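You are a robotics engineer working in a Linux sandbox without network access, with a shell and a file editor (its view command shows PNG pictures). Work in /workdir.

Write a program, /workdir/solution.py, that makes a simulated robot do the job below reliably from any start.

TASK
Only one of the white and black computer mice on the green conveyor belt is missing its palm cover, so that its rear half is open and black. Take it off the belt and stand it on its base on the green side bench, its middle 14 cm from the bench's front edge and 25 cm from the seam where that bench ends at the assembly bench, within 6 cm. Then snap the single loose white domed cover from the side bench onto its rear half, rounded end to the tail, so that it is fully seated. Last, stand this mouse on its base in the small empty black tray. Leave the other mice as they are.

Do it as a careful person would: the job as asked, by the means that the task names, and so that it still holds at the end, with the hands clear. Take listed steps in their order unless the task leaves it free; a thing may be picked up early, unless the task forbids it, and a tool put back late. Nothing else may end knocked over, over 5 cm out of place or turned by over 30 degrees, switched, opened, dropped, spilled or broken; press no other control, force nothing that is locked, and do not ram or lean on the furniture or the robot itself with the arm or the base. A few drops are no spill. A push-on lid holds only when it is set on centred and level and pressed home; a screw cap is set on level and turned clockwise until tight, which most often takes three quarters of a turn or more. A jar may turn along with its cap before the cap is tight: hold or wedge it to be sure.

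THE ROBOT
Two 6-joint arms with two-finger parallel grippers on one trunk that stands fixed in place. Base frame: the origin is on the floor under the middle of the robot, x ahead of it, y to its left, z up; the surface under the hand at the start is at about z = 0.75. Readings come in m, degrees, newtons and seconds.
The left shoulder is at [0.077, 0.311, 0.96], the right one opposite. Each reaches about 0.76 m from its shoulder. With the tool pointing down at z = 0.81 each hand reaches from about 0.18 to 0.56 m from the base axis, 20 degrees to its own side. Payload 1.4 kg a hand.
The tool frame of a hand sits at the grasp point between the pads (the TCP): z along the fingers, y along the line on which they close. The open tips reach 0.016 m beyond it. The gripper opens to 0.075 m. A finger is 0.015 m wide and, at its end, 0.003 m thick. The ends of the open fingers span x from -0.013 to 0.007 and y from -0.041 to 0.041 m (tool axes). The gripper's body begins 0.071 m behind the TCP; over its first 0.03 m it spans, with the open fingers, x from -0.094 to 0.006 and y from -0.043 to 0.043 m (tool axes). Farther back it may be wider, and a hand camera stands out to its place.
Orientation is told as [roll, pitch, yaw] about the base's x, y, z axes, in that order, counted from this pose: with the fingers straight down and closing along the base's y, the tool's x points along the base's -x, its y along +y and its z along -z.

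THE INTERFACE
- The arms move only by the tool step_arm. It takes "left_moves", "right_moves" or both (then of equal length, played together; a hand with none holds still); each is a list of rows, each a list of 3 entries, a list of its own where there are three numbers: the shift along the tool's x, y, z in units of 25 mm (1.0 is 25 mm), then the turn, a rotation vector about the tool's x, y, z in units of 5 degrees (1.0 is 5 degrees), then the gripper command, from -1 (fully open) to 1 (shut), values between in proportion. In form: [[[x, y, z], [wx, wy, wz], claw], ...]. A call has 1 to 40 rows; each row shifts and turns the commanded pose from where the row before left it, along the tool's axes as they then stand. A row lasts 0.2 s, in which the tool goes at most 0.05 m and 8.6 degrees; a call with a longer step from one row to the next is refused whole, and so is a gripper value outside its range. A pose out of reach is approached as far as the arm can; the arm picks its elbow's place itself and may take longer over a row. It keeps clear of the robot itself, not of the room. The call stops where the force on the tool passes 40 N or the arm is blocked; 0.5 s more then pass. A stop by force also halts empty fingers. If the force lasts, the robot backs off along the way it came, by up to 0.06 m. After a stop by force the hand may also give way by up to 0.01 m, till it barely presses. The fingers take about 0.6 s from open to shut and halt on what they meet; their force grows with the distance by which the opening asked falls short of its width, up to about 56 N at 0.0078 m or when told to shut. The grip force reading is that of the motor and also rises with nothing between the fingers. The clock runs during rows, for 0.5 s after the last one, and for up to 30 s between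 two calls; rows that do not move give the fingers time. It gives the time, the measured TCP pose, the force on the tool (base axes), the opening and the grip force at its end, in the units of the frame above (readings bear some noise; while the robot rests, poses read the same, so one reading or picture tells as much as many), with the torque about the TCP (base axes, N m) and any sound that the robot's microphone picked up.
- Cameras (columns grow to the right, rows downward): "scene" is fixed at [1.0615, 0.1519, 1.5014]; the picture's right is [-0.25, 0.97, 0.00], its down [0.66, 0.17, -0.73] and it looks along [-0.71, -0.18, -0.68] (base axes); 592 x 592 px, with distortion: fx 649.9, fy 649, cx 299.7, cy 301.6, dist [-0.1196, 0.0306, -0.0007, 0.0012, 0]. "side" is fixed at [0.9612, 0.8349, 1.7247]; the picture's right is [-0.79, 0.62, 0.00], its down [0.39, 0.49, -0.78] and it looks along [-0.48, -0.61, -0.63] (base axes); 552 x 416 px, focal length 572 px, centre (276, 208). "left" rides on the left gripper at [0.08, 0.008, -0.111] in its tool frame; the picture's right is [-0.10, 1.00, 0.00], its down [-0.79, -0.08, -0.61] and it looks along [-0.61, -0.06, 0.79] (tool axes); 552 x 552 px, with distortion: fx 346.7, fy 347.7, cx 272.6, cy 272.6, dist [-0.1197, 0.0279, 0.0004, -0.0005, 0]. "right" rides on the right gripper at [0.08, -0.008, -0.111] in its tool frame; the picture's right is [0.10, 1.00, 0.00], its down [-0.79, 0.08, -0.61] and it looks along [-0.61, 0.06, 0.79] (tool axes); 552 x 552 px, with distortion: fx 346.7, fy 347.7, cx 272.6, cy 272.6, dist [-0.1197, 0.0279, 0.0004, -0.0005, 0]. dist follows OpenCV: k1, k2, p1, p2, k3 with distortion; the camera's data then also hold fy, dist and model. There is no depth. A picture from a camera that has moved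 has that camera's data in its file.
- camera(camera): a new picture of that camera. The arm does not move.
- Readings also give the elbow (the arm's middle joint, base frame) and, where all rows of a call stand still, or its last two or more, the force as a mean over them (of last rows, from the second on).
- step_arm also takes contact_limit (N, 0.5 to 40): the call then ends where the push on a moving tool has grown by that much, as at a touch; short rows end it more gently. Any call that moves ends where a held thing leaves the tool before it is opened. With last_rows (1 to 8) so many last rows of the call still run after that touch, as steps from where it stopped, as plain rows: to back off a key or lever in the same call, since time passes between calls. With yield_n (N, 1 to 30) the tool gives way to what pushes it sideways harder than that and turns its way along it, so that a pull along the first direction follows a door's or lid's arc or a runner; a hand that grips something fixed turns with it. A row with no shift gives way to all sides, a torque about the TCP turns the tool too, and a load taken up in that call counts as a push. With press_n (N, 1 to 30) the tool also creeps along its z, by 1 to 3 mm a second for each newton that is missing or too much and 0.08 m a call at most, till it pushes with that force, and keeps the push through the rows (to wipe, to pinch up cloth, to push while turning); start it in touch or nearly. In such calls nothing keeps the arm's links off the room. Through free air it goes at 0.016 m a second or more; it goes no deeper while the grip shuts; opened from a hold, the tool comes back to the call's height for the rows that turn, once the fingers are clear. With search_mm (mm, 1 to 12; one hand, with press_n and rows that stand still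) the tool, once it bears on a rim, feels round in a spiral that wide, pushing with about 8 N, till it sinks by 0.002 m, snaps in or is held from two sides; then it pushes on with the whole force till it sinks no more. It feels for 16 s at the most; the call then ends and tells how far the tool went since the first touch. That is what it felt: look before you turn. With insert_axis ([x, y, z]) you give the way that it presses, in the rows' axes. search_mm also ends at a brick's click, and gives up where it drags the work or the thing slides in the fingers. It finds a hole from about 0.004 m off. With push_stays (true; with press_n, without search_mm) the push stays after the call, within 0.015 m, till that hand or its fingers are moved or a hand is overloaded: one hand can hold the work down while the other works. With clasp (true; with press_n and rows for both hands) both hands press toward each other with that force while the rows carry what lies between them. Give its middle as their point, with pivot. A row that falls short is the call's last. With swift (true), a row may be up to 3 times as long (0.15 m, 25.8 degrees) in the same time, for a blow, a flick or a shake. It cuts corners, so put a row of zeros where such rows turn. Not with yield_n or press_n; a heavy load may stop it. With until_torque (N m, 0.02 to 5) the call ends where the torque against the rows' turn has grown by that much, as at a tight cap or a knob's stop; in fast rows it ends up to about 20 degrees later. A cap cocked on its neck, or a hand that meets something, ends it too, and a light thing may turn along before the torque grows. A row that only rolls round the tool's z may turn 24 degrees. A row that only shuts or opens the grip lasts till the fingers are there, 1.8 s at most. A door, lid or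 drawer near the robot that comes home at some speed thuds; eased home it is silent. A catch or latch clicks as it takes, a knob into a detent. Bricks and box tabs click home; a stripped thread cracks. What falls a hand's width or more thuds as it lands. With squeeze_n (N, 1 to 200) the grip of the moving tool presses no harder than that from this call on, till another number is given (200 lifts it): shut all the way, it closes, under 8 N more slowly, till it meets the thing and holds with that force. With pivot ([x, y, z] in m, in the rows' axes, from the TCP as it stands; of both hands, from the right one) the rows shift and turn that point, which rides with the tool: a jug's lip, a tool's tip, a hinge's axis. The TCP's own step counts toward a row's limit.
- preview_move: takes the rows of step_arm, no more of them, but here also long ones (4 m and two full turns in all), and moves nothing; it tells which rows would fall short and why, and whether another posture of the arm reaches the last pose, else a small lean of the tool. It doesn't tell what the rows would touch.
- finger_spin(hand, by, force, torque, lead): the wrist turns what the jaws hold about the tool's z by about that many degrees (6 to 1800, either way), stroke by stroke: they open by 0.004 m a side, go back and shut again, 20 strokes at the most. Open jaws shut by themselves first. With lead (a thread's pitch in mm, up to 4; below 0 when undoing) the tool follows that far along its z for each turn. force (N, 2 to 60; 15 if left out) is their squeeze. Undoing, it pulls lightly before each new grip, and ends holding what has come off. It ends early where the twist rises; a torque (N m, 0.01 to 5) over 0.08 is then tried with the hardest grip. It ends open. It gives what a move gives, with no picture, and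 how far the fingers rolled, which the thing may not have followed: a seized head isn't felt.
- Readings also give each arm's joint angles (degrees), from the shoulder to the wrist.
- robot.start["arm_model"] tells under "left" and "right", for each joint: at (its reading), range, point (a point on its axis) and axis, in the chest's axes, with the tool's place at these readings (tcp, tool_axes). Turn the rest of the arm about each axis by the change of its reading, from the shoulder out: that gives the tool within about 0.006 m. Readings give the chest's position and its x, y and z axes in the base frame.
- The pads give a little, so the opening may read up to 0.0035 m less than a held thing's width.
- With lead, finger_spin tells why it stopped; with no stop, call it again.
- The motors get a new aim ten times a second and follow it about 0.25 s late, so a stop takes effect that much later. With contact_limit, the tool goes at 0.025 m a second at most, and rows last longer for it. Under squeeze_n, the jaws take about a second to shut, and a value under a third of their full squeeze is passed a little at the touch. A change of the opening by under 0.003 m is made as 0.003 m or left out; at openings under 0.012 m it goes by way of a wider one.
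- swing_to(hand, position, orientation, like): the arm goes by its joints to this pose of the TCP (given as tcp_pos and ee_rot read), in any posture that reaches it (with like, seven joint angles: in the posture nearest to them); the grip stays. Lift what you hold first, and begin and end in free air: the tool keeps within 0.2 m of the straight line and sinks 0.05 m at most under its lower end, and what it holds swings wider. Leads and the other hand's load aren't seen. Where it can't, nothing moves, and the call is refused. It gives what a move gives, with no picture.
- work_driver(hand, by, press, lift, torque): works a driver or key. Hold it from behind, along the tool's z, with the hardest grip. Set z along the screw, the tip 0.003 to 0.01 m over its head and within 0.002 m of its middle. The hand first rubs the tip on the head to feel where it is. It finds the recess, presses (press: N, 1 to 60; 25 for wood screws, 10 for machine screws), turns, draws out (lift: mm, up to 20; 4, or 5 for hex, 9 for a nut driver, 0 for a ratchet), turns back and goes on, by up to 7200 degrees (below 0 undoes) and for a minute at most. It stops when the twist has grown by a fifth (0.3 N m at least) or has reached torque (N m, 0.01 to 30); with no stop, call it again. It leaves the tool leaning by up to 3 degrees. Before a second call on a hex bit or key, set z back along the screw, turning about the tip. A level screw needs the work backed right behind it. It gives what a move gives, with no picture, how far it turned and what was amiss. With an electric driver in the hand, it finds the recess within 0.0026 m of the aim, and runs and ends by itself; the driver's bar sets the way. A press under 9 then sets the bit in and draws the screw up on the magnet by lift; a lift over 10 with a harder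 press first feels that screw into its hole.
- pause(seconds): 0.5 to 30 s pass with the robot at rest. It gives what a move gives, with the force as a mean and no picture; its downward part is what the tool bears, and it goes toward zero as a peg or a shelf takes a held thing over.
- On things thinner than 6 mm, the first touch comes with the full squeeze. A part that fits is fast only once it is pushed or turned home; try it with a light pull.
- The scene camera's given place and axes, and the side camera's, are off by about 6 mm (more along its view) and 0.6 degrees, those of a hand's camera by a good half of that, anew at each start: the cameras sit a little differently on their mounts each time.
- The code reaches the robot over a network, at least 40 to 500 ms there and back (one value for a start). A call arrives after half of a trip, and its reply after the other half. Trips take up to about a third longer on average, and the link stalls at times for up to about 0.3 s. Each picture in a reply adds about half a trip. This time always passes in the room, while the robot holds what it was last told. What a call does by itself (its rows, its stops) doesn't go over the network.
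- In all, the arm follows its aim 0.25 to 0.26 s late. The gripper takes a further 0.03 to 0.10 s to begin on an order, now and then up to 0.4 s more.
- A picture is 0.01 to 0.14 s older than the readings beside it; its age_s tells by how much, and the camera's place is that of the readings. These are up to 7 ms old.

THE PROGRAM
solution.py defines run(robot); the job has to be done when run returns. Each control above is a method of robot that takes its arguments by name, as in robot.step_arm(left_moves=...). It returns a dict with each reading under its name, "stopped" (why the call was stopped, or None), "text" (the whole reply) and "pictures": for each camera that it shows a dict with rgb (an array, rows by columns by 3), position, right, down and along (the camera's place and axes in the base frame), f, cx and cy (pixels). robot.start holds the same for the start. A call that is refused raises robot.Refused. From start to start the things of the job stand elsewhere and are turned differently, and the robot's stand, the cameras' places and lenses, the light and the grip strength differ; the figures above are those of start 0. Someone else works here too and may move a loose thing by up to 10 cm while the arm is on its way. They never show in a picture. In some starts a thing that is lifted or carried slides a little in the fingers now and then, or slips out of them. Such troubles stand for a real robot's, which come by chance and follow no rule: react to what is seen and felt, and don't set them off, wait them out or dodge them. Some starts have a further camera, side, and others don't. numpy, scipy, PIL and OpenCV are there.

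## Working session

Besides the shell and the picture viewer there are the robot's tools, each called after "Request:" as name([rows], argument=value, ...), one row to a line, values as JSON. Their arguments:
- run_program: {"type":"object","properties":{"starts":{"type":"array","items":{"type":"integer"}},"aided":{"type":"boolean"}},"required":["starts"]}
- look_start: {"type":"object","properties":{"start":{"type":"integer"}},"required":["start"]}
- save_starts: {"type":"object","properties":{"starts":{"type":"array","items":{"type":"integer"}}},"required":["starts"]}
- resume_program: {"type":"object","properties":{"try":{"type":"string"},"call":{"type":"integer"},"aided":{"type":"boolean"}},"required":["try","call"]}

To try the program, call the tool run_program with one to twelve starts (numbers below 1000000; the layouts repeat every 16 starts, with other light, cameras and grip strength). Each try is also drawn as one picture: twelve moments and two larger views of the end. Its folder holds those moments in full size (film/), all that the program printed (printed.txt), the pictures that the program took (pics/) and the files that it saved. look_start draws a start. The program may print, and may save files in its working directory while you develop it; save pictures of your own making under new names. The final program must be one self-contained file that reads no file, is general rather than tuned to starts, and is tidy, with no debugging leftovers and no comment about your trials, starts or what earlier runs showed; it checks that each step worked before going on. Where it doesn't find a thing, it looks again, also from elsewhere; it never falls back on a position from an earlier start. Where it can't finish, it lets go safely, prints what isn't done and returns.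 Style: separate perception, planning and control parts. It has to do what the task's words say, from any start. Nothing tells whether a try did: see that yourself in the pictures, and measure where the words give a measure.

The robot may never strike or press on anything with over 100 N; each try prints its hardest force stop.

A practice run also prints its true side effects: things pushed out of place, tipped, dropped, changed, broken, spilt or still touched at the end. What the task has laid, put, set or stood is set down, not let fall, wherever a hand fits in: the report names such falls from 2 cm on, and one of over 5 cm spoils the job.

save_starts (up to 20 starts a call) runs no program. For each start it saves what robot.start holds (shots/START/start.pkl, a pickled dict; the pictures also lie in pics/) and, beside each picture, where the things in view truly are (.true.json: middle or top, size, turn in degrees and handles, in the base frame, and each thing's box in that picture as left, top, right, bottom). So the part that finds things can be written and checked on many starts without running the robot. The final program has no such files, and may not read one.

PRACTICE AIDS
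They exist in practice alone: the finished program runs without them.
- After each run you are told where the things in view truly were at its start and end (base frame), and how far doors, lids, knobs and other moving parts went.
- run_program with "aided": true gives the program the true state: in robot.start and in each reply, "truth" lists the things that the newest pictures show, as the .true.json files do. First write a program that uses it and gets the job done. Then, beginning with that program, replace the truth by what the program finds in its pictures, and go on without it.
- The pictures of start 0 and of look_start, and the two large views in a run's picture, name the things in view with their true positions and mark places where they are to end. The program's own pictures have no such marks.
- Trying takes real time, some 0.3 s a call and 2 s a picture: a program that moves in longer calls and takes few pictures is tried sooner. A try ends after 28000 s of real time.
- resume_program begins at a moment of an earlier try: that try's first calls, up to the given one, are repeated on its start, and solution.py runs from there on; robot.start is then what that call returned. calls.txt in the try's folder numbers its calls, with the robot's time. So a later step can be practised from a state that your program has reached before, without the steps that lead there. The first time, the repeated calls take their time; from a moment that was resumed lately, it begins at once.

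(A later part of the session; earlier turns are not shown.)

View /workdir/dev/m1.png

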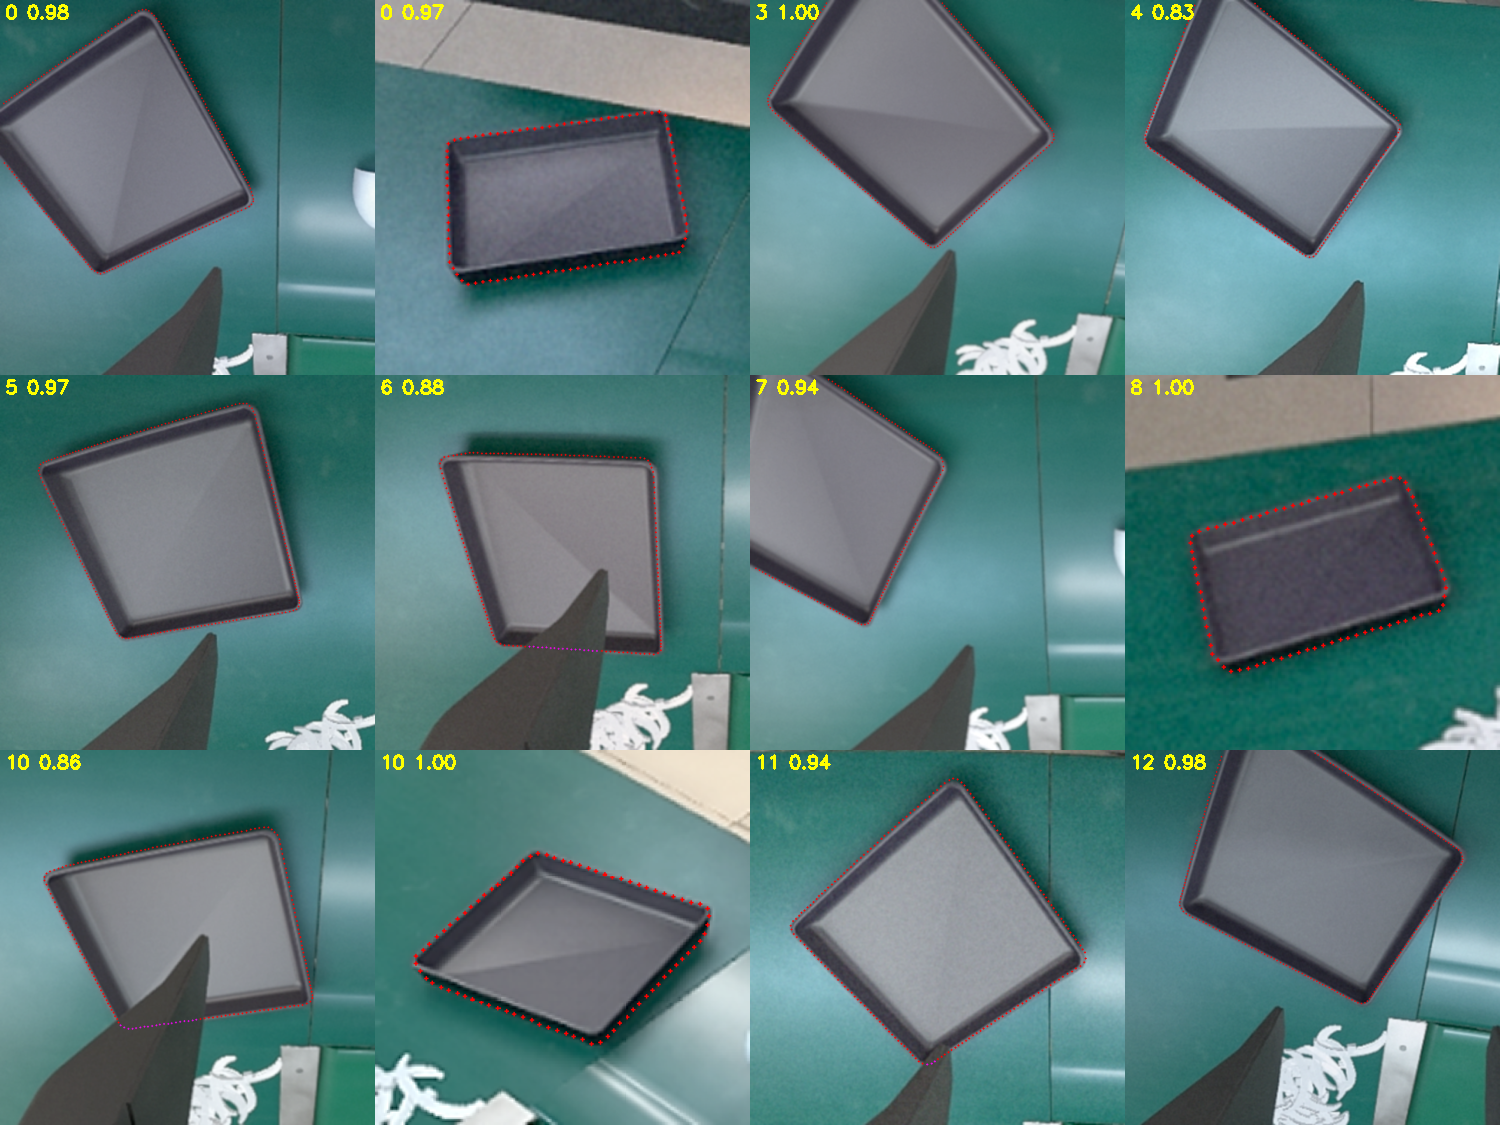

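```bash
cd /workdir/dev; ls -la . src; wc -l src/*; cat build.sh; cat src/10_geom.py src/20_shapes.py
```

```text
.:
total 29256
drwxr-xr-x 3 agent agent     4096 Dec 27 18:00 .
drwxr-xr-x 8 agent agent     4096 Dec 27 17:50 ..
-rw-r--r-- 1 agent agent      750 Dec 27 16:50 base0.py
-rwxr-xr-x 1 agent agent      165 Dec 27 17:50 build.sh
-rw-r--r-- 1 agent agent      629 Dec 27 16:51 cam0.py
-rw-r--r-- 1 agent agent     6314 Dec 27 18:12 exp1.py
-rw-r--r-- 1 agent agent      879 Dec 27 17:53 exp2.py
-rw-r--r-- 1 agent agent 26151397 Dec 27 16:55 f3.pkl
-rw-r--r-- 1 agent agent     5650 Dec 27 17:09 fit2.py
-rw-r--r-- 1 agent agent     1413 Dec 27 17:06 fitfinger.py
-rw-r--r-- 1 agent agent     6970 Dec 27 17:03 fitmodel.py
-rw-r--r-- 1 agent agent     2890 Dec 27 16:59 hull.py
-rw-r--r-- 1 agent agent     2037 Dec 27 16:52 kin.py
-rw-r--r-- 1 agent agent     1287 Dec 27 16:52 kin0.py
-rw-r--r-- 1 agent agent     2862 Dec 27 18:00 lib.py
-rw-r--r-- 1 agent agent  1986634 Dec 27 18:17 m1.png
-rw-r--r-- 1 agent agent  1042691 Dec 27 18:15 m2.png
-rw-r--r-- 1 agent agent     1978 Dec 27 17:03 model1.pkl
-rw-r--r-- 1 agent agent     1463 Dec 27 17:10 model2.pkl
-rw-r--r-- 1 agent agent    22194 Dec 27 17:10 model3.pkl
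-rw-r--r-- 1 agent agent      671 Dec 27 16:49 mont.py
-rw-r--r-- 1 agent agent   421279 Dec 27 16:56 p3.pkl
-rw-r--r-- 1 agent agent   202301 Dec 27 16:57 q3.pkl
-rw-r--r-- 1 agent agent     1429 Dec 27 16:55 sfm.py
-rw-r--r-- 1 agent agent     2325 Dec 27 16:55 sfm2.py
-rw-r--r-- 1 agent agent     3331 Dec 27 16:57 sfm3.py
-rw-r--r-- 1 agent agent      368 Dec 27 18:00 show.py
drwxr-xr-x 2 agent agent     4096 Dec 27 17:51 src
-rw-r--r-- 1 agent agent      910 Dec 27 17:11 t.py
-rw-r--r-- 1 agent agent      288 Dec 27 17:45 t2.py
-rw-r--r-- 1 agent agent      724 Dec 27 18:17 t3.py
-rw-r--r-- 1 agent agent     1949 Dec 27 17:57 tail.py

src:
total 56
drwxr-xr-x 2 agent agent 4096 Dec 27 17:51 .
drwxr-xr-x 3 agent agent 4096 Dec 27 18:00 ..
-rw-r--r-- 1 agent agent 1651 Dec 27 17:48 10_geom.py
-rw-r--r-- 1 agent agent 5198 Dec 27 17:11 20_shapes.py
-rw-r--r-- 1 agent agent 6340 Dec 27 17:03 30_view.py
-rw-r--r-- 1 agent agent 6589 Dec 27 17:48 31_fit.py
-rw-r--r-- 1 agent agent  598 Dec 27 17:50 32_locate.py
-rw-r--r-- 1 agent agent 2889 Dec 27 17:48 40_kin.py
-rw-r--r-- 1 agent agent  799 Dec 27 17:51 41_plan.py
-rw-r--r-- 1 agent agent 5271 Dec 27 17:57 60_arm.py
   74 src/10_geom.py
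   93 src/20_shapes.py
  127 src/30_view.py
  134 src/31_fit.py
   10 src/32_locate.py
   54 src/40_kin.py
   18 src/41_plan.py
  108 src/60_arm.py
  618 total
#!/bin/bash
# usage: build.sh [extra files...]
cd /workdir/dev; cat src/[0-8]*.py "$@" > ../solution.py; python -m py_compile ../solution.py && wc -l ../solution.py
import time

import cv2
import numpy as np
from scipy import fft
from scipy.interpolate import PchipInterpolator
from scipy.spatial.transform import Rotation

MM = 0.001
UP = np.array([0.0, 0.0, 1.0])


# ======================================================================================
# Geometry: poses are 4 x 4 matrices, lengths are metres, angles are degrees
# ======================================================================================

def pose(position=(0, 0, 0), rotation=None):
    T = np.eye(4)
    T[:3, 3] = position
    if rotation is not None:
        T[:3, :3] = rotation
    return T


def turn(axes, angles):
    return Rotation.from_euler(axes, angles, degrees=True).as_matrix()


def rotvec(R):
    return Rotation.from_matrix(R[:3, :3]).as_rotvec(degrees=True)


def from_rotvec(v):
    return Rotation.from_rotvec(v, degrees=True).as_matrix()


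def inv(T):
    return pose(-T[:3, :3].T @ T[:3, 3], T[:3, :3].T)


def apply(T, points):
    return np.asarray(points) @ T[:3, :3].T + T[:3, 3]


def shifted(T, by):
    return pose(T[:3, 3] + by, T[:3, :3])


def unit(v):
    v = np.asarray(v, float)
    return v / np.maximum(np.linalg.norm(v, axis=-1, keepdims=True), 1e-12)


def wrap(angle):
    return (angle + 180.0) % 360.0 - 180.0


def yaw_of(T):
    return np.degrees(np.arctan2(T[1, 0], T[0, 0]))


def lean_of(T):
    return np.degrees(np.arccos(np.clip(T[2, 2], -1, 1)))


def flat_pose(x, y, z, yaw):
    return pose((x, y, z), turn("z", yaw))


def gap_between(A, B):
    """Distance and angle between two poses."""
    return np.linalg.norm(A[:3, 3] - B[:3, 3]), np.linalg.norm(rotvec(inv(A) @ B))


# ======================================================================================
# Shapes: each thing is a few convex parts. Tables are in millimetres. A thing's frame
# lies on the ground under its middle, with z up and y towards the mouse's tail.
# ======================================================================================

class Part:
    """A convex body.

    colour: the picture channel in which it stands out, or None if it only hides other parts;
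    tone: how it looks from afar; behind: the parts that can hide its outline;
    open_end: the slice of its points that is a cut, not a face; rimmed: that cut is a visible edge.
    """

    def __init__(self, points, colour=None, tone=None, behind=(), open_end=None, rimmed=False):
        grid = np.asarray(points, float) * MM
        self.points = grid.reshape(-1, 3)
        self.coarse = self.points[::5] if len(self.points) > 200 else self.points
        self.colour, self.tone, self.behind = colour, tone, behind
        self.open = np.zeros(len(self.points), bool)
        self.ring = self.inner = None
        if open_end is not None:
            index = np.arange(len(self.points)).reshape(grid.shape[:2])
            self.open[index[open_end]] = True
            if rimmed:
                self.ring, self.inner = index[open_end], index[1 if open_end == 0 else -2]


def loft(sections, rings=24, around=33):
    """A dome through sections of: y, half width, lower edge, top, squareness."""
    table = np.array(sections, float)
    k = np.arange(len(table))
    y, w, low, top, n = PchipInterpolator(k, table)(np.linspace(0, k[-1], rings)).T[:, :, None]
    angle = np.linspace(0, np.pi, around)
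    c, s = np.cos(angle), np.sin(angle)
    r = (abs(c) ** n + abs(s) ** n) ** (-1 / n)
    return np.stack([w * r * c, y + 0 * c, low + (top - low) * r * s], -1)


def mirrored(points):
    points = np.array(points, float)
    return np.stack([points, points * [-1, 1, 1]], 1)


def rounded_rectangle(half_x, half_y, radius, z):
    angle = np.radians(np.arange(0, 91, 30))
    corner = np.c_[half_x - radius + radius * np.cos(angle), half_y - radius + radius * np.sin(angle), z + 0 * angle]
    return np.concatenate([corner * [sx, sy, 1] for sx in (1, -1) for sy in (1, -1)])


MOUSE_FRONT = {
    "base": Part(mirrored([
        [12.1, -61.3, 13.6], [20.0, -59.6, 13.6], [26.3, -54.9, 12.4], [30.5, -30.0, 15.4], [32.7, -10.2, 16.0],
        [32.5, 21.8, 14.1], [32.2, 34.2, 11.7], [27.7, 46.1, 10.6], [20.8, 55.1, 9.3], [13.1, 60.8, 8.5],
        [5.0, 63.4, 8.1], [13.9, -60.6, 0.4], [19.2, -58.1, 0.9], [25.5, -52.1, 1.3], [27.5, -37.1, 1.6],
        [30.3, 11.2, 2.0], [32.6, 20.5, 3.9], [31.8, 32.8, 2.8], [27.0, 44.5, 2.5], [20.5, 54.4, 2.0],
        [12.2, 61.1, 2.0], [2.9, 63.9, 2.7]]), "dark", "dark", ("shell", "strip", "arch", "hump", "cover")),
    "shell": Part(loft([
        [-62.5, 10.2, 18.2, 19.2, 2.4], [-58.9, 20.6, 15.6, 20.0, 3.2], [-56.4, 23.5, 15.8, 21.3, 3.5],
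        [-50.0, 28.4, 17.4, 23.5, 3.2], [-24.4, 30.9, 22.4, 31.2, 3.0], [4.3, 31.0, 26.8, 37.2, 3.1]]),
        "white", "white", ("strip", "wheel"), -1, True),
    "slot": Part(mirrored([[4.5, -52.1, 21.9], [4.6, -41.9, 24.6]]), "slot", None, ("wheel",), -1),
    "speed": Part(mirrored([[1.1, -18.4, 33.0], [4.6, -14.0, 33.4], [4.4, -1.1, 36.2], [1.0, 1.7, 37.7]]),
                  "yellow", None, ("wheel",)),
    "strip": Part([[28, -56, 16], [26.4, -50, 22], [31, -47, 13], [32.5, -45, 21.5], [33.4, -19, 18.6],
                   [30, -33.5, 26], [33.5, 3.6, 22], [31, 4, 28]]),
    "wheel": Part(mirrored([[3, -46.5, 25], [3, -41.6, 31.7], [3, -34.7, 34.3], [3, -28.6, 33.4], [3, -24.6, 30.5]])),
    "arch": Part(loft([[4.2, 31.5, 16, 38, 3.0], [12.7, 32.5, 16, 39.8, 2.6]], 2, 13), None, "dark"),
}
HUMP = Part(mirrored([[24, 14, 16], [12, 13, 33], [12, 30, 30], [12, 44, 23], [22, 40, 13], [13, 50, 12], [9, 55, 15]]),
            None, "dark")
DOME = loft([[13.3, 33.2, 15.9, 39.5, 2.5], [21.8, 33.6, 14.7, 39.2, 2.6], [33.1, 32.9, 13.0, 37.6, 2.5],
             [46.8, 28.0, 11.0, 31.8, 2.5], [56.7, 19.9, 9.6, 24.1, 2.6], [61.5, 12.8, 8.9, 17.9, 2.7],
             [64.2, 5.0, 8.5, 13.3, 2.6]])
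SEAT = pose(np.array([0, 38.0, 12.3]) * MM, turn("x", -8.4))    # the seated cover in the mouse's frame

OPEN_MOUSE = dict(MOUSE_FRONT, hump=HUMP)
WHOLE_MOUSE = dict(MOUSE_FRONT, cover=Part(DOME, "white", "white", ("shell", "arch"), 0, True))
COVER = {"cover": Part(apply(inv(SEAT), DOME * MM) / MM, "white", "white", (), 0, True)}
TRAY = {"tray": Part(np.r_[rounded_rectangle(70, 80, 7, 20), rounded_rectangle(65, 75, 5, 0)], "dark", "dark")}

FINGER_TIP = [[[6, 0, 16], [6, 2.7, 16], [-4.8, 0, 16], [-4.8, 2.7, 16]],
              [[6.4, 0, -12], [6.4, 7.4, -12], [-28, 0, -12], [-28, 3, -12]]]
FINGER_ROOT = [[6.5, 0, -20], [6.5, 11, -20], [-35, 0, -20], [7, 0, -68], [7, 30, -68], [7, 21, -42],
               [-80, 0, -68], [-80, 20, -68]]
PALM = [[x, y, z] for x in (-94, 7) for y in (-60, 60) for z in (-66, -80)]


def fingers(points, gap):
    """Both fingers' points in the tool frame (mm) at this opening."""
    one = np.array(points, float) + [0, gap / MM / 2, 0]
    return one, one * [1, -1, 1]
```

```bash
cd /workdir/dev; cat src/30_view.py src/31_fit.py src/32_locate.py
```

```text
# ======================================================================================
# Perception: pictures, and the fit of a shape's edges to them
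# ======================================================================================

class View:
    """One picture with its lens; `T` is the camera's pose as reported."""

    def __init__(self, picture):
        self.rgb = np.asarray(picture["rgb"], np.float32)
        axes = np.array([picture["right"], picture["down"], picture["along"]], float).T
        self.T = pose(picture["position"], Rotation.from_matrix(axes).as_matrix())
        self.focal = np.array([picture["f"], picture.get("fy") or picture["f"]], float)
        self.centre = np.array([picture["cx"], picture["cy"]], float)
        dist = picture.get("dist")
        self.dist = np.zeros(5) if dist is None else np.array(dist, float)
        self.size = np.array(self.rgb.shape[1::-1])
        self.hidden = np.zeros(self.rgb.shape[:2], np.uint8)
        r, g, b = cv2.split(cv2.GaussianBlur(self.rgb, (0, 0), 0.6))
        self.channels = {
            "white": np.minimum(r, b),
            "yellow": np.minimum(r, g) - b,
            "dark": -20 * np.sqrt(np.maximum(g - 0.8 * r, 0) + 4),
            "slot": -np.minimum(r, b),
        }

    def pixels(self, Q):
        """Pixels of points given in the camera's frame."""
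        n = Q[..., :2] / np.maximum(Q[..., 2:], 0.01)
        x, y = n[..., 0], n[..., 1]
        r2 = np.minimum(x * x + y * y, 2.0)
        k1, k2, p1, p2, k3 = self.dist
        s = 1 + r2 * (k1 + r2 * (k2 + r2 * k3))
        d = np.stack([x * s + 2 * p1 * x * y + p2 * (r2 + 2 * x * x),
                      y * s + p1 * (r2 + 2 * y * y) + 2 * p2 * x * y], -1)
        return d * self.focal + self.centre

    def rays(self, uv):
        """Directions, in the camera's frame, of the given pixels."""
        K = np.array([[self.focal[0], 0, self.centre[0]], [0, self.focal[1], self.centre[1]], [0, 0, 1]])
        n = cv2.undistortPoints(np.asarray(uv, float).reshape(-1, 1, 2), K, self.dist)[:, 0]
        return np.c_[n, np.ones(len(n))]

    def shows(self, uv, hidden=None):
        """Which pixels lie in the picture and are not hidden."""
        hidden = self.hidden if hidden is None else hidden
        ij = np.clip(np.round(uv), 0, self.size - 1).astype(int)
        return ((uv > 2) & (uv < self.size - 3)).all(-1) & (hidden[ij[..., 1], ij[..., 0]] == 0)

    def silhouette(self, Q, margin, mask=None):
        """Mask of the convex body with the points Q (camera's frame), grown by a margin in pixels."""
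        mask = np.zeros_like(self.hidden) if mask is None else mask
        hull = cv2.convexHull(np.round(np.clip(self.pixels(Q), -3000, 3000)).astype(np.int32))
        cv2.fillConvexPoly(mask, hull, 1)
        if margin:
            cv2.polylines(mask, [hull], True, 1, 2 * int(margin))
        return mask


def sample(image, uv):
    uv = np.asarray(uv, np.float32)
    return cv2.remap(image, uv[..., 0], uv[..., 1], cv2.INTER_LINEAR, borderMode=cv2.BORDER_REPLICATE)


def outline(view, part, T, spacing):
    """Points on a part's visible edges, each as two indices and a blend, with outward normals."""
    Q = apply(T, part.points)
    uv = view.pixels(Q)
    a = cv2.convexHull(uv.astype(np.float32), returnPoints=False)[:, 0]
    b = np.roll(a, -1)
    normal = unit((uv[b] - uv[a]) @ [[0, -1], [1, 0]])
    normal *= np.sign(np.sum(normal * (uv[a] - uv.mean(0)), 1))[:, None]
    keep = ~(part.open[a] & part.open[b])
    a, b, normal = a[keep], b[keep], normal[keep]
    if part.ring is not None:
        i, j, inner = part.ring[:-1], part.ring[1:], part.inner[:-1]
        surface = unit(np.cross(Q[j] - Q[i], Q[inner] - Q[i]))
        surface *= np.sign(np.sum(surface * (Q[i] - Q.mean(0)), 1))[:, None]
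        facing = np.sum(surface * unit(Q[i]), 1) < -0.12
        across = unit((uv[j] - uv[i]) @ [[0, -1], [1, 0]])
        across *= np.sign(np.sum(across * (uv[i] - uv[inner]), 1))[:, None]
        a, b, normal = np.r_[a, i[facing]], np.r_[b, j[facing]], np.r_[normal, across[facing]]
    length = np.minimum(np.linalg.norm(uv[b] - uv[a], axis=1), 600)
    ends = np.cumsum(length)
    along = np.arange(spacing / 2, ends[-1] if len(ends) else 0, spacing)
    k = np.searchsorted(ends, along)
    return a[k], b[k], 1 - (ends[k] - along) / length[k], normal[k]


def find_edges(view, shape, T, reach, spacing=3.0):
    """Searches the picture across each edge of a shape whose pose in the camera's frame is T.

    Returns one record for each part: where its edge points are, and where they were found.
    """
    steps = np.arange(-reach - 1.5, reach + 1.51, 0.5)
    records = []
    for name, part in shape.items():
        if part.colour is None:
            continue
        a, b, t, normal = outline(view, part, T, spacing)
        points = part.points[a] + t[:, None] * (part.points[b] - part.points[a])
        uv = view.pixels(apply(T, points))
        hidden = view.hidden.copy()
        for other in part.behind:
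            if other in shape:
                view.silhouette(apply(T, shape[other].points), 2, hidden)
        keep = view.shows(uv, hidden)
        if not keep.any():
            continue
        a, b, t, normal, points, uv = (v[keep] for v in (a, b, t, normal, points, uv))
        line = uv[:, None] + steps[None, :, None] * normal[:, None]
        side = normal[:, None, ::-1] * [1.0, -1.0]
        profile = sum(sample(view.channels[part.colour], line + s * side) for s in (-1, 0, 1)) / 3
        fall = profile[:, :-4] - profile[:, 4:]
        offsets = steps[2:-2]
        peak = (fall[:, 1:-1] >= fall[:, :-2]) & (fall[:, 1:-1] > fall[:, 2:])
        merit = np.sqrt(np.maximum(fall[:, 1:-1], 0)) * peak * np.exp(-0.5 * (offsets[1:-1] / reach) ** 2)
        k = merit.argmax(1) + 1
        rows = np.arange(len(k))
        before, top, after = fall[rows, k - 1], fall[rows, k], fall[rows, k + 1]
        offset = offsets[k] + 0.25 * (before - after) / np.minimum(before - 2 * top + after, -1e-6)
        strength = np.clip((top - 6) / 24, 0, 1) * (merit.max(1) > 0)
        offset = np.where(strength > 0, offset, 0)
        records.append(dict(name=name, a=a, b=b, t=t, points=points, normal=normal,
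                            found=uv + offset[:, None] * normal, strength=strength))
    return records


class Fit:
    """A thing's pose T in the camera's frame, and how well the picture bears it out."""

    def __init__(self, T, support, count):
        self.T, self.support, self.count = T, support, count

    def good(self, support=0.7):
        return self.count >= 25 and self.support >= support


def nudge(d):
    return pose(d[3:] * MM, from_rotvec(d[:3]))


def fit_shape(view, shape, T0, doubt, reaches=(9, 7, 5, 4, 3, 2, 2), spacing=3.0):
    """Moves a shape from T0 until its edges lie on the picture's.

    doubt: how far T0 may be off, about (degrees) and along (mm) the thing's axes.
    """
    d, prior = np.zeros(6), 1 / np.array(doubt, float) ** 2
    miss = strength = np.zeros(0)
    for reach in reaches:
        records = find_edges(view, shape, T0 @ nudge(d), reach, spacing)
        if not records:
            return Fit(T0, 0.0, 0)
        points, normal, found, strength = (np.concatenate([r[key] for r in records])
                                           for key in ("points", "normal", "found", "strength"))

        def misses(step):
            return np.sum((view.pixels(apply(T0 @ nudge(step), points)) - found) * normal, 1)

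        miss = misses(d)
        J = np.stack([(misses(d + 0.01 * e) - miss) / 0.01 for e in np.eye(6)], 1)
        for width in (reach / 2, reach / 3, reach / 4):
            w = strength / (1 + (miss / max(width, 0.5)) ** 2)
            step = -np.linalg.solve(J.T @ (J * w[:, None]) + np.diag(prior), J.T @ (w * miss) + prior * d)
            d, miss = d + step, miss + J @ step
    return Fit(T0 @ nudge(d), float(np.mean((strength > 0.1) & (abs(miss) < 1.0))), len(miss))


# ======================================================================================
# Perception: searching a picture for a thing that rests on the table
# ======================================================================================

def ramp(value, low, high):
    return np.clip((value - low) / (high - low), 0, 1)


def tone_map(view, scale):
    """How white, how dark and how green each pixel of the shrunk picture is; 0.4 where hidden."""
    size = tuple(np.round(view.size * scale).astype(int))
    r, g, b = cv2.split(cv2.GaussianBlur(view.rgb, (0, 0), 0.8))
    green = ramp((g - r) / (g + r + 15), 0.08, 0.19)
    bright = ramp(r, 85, 135)
    tones = np.dstack([(1 - green) * bright, (1 - green) * (1 - bright), green])
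    tones[view.hidden > 0] = 0.4
    return cv2.resize(tones, size, interpolation=cv2.INTER_AREA)


def template(view, shape, T, scale):
    """Weights that score a shape at T against a tone map, and the pixel of their corner."""
    parts = [(name, apply(T, p.coarse), p.tone) for name, p in shape.items() if p.tone]
    parts.sort(key=lambda part: (part[0] != "base", -np.linalg.norm(part[1].mean(0))))
    hulls = [(view.pixels(Q) + 0.5) * scale - 0.5 for _, Q, _ in parts]
    every = np.concatenate(hulls)
    corner = np.floor(every.min(0)).astype(int) - 5
    width, height = np.ceil(every.max(0)).astype(int) + 6 - corner
    if max(width, height) > 250:
        return None, corner
    label = np.zeros((height, width), np.uint8)
    for k, hull in enumerate(hulls):
        cv2.fillConvexPoly(label, cv2.convexHull(np.round((hull - corner) * 8).astype(np.int32)), k + 1, 8, 3)
    weights = np.zeros((height, width, 3), np.float32)
    regions = [(2, (cv2.dilate(label, np.ones((7, 7))) > 0) & (label == 0))]
    dark = np.isin(label, [k + 1 for k, part in enumerate(parts) if part[2] == "dark"])
    regions += [(0, label == k + 1) for k, part in enumerate(parts) if part[2] == "white"] + [(1, dark)]
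    regions = [(tone, region) for tone, region in regions if region.any()]
    for tone, region in regions:
        weights[region, tone] = 1 / (region.sum() * len(regions))
    return weights, corner


def correlate(window, weights):
    size = [fft.next_fast_len(n, True) for n in window.shape[:2]]
    spectrum = fft.rfft2(window, size, (0, 1)) * fft.rfft2(weights, size, (0, 1)).conj()
    rows, columns, _ = np.subtract(window.shape, weights.shape) + 1
    return fft.irfft2(spectrum.sum(2), size)[:rows, :columns]


def search(view, camera, shape, centre, radius, height, yaws, floor=0.68):
    """Poses (base frame) within a radius at which the picture resembles the shape, best first.

    camera: the camera's pose in the base frame; height: that of the table.
    """
    centre = np.array([centre[0], centre[1], height])
    distance = np.linalg.norm(centre - camera[:3, 3])
    scale = min(1.0, distance / view.focal[0] / (2.6 * MM))
    pad = 260
    tones = cv2.copyMakeBorder(tone_map(view, scale), pad, pad, pad, pad, cv2.BORDER_CONSTANT, value=(0.4, 0.4, 0.4))
    needed = 0 if any(p.tone == "white" for p in shape.values()) else 1
    cell = float(np.clip(0.15 * distance, 0.05, 0.12))
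    steps = cell * np.arange(-np.round(radius / cell), np.round(radius / cell) + 1)
    to_camera, hits = inv(camera), []
    for spot in (centre + [dx, dy, 0] for dx in steps for dy in steps if np.hypot(dx, dy) < radius + cell):
        Q = apply(to_camera, spot)
        uv = view.pixels(Q)
        if Q[2] < 0.06 or (uv < -20).any() or (uv > view.size + 20).any():
            continue
        per_metre = view.focal[0] * scale / Q[2]
        slide, near = min(int(0.7 * cell * per_metre) + 1, 60), min(int((0.7 * cell + 0.04) * per_metre), 200)
        u, v = np.round(uv * scale).astype(int) + pad
        if (tones[v - near:v + near, u - near:u + near, needed] > 0.6).sum() < 15:
            continue
        for yaw in yaws:
            weights, corner = template(view, shape, to_camera @ flat_pose(*spot, yaw), scale)
            if weights is None:
                continue
            u, v = corner + pad - slide
            window = tones[max(v, 0):v + weights.shape[0] + 2 * slide, max(u, 0):u + weights.shape[1] + 2 * slide]
            if window.shape[:2] != (weights.shape[0] + 2 * slide, weights.shape[1] + 2 * slide):
                continue
            _, score, _, at = cv2.minMaxLoc(correlate(window, weights))
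            ray = camera[:3, :3] @ view.rays(uv + (np.array(at) - slide) / scale)[0]
            if score > floor and ray[2] < -0.05:
                place = camera[:3, 3] + ray * (height - camera[2, 3]) / ray[2]
                if np.linalg.norm(place - centre) < radius:
                    hits.append((score, flat_pose(*place, yaw)))
    best = []
    for score, T in sorted(hits, key=lambda hit: -hit[0]):
        if all(np.linalg.norm(T[:3, 3] - other[:3, 3]) > 0.045 for _, other in best):
            best.append((score, T))
    return best


def locate(view, shape, guess, radius=0.03, spread=15, support=0.7):
    """The pose (base frame) of a thing that lies within a radius and a spread of turns of the guess, or None."""
    to_camera = inv(view.T)
    hits = search(view, inv(guess) @ view.T, shape, (0, 0), radius, 0.0, np.arange(-spread, spread + 1, 15), 0.5)
    fits = [fit_shape(view, shape, to_camera @ guess @ T, (4, 4, 8, 10, 10, 8))
            for T in [np.eye(4)] + [T for _, T in hits[:3]]]
    best = max(fits, key=lambda fit: fit.support * min(fit.count, 60))
    return view.T @ best.T if best.good(support) else None
```

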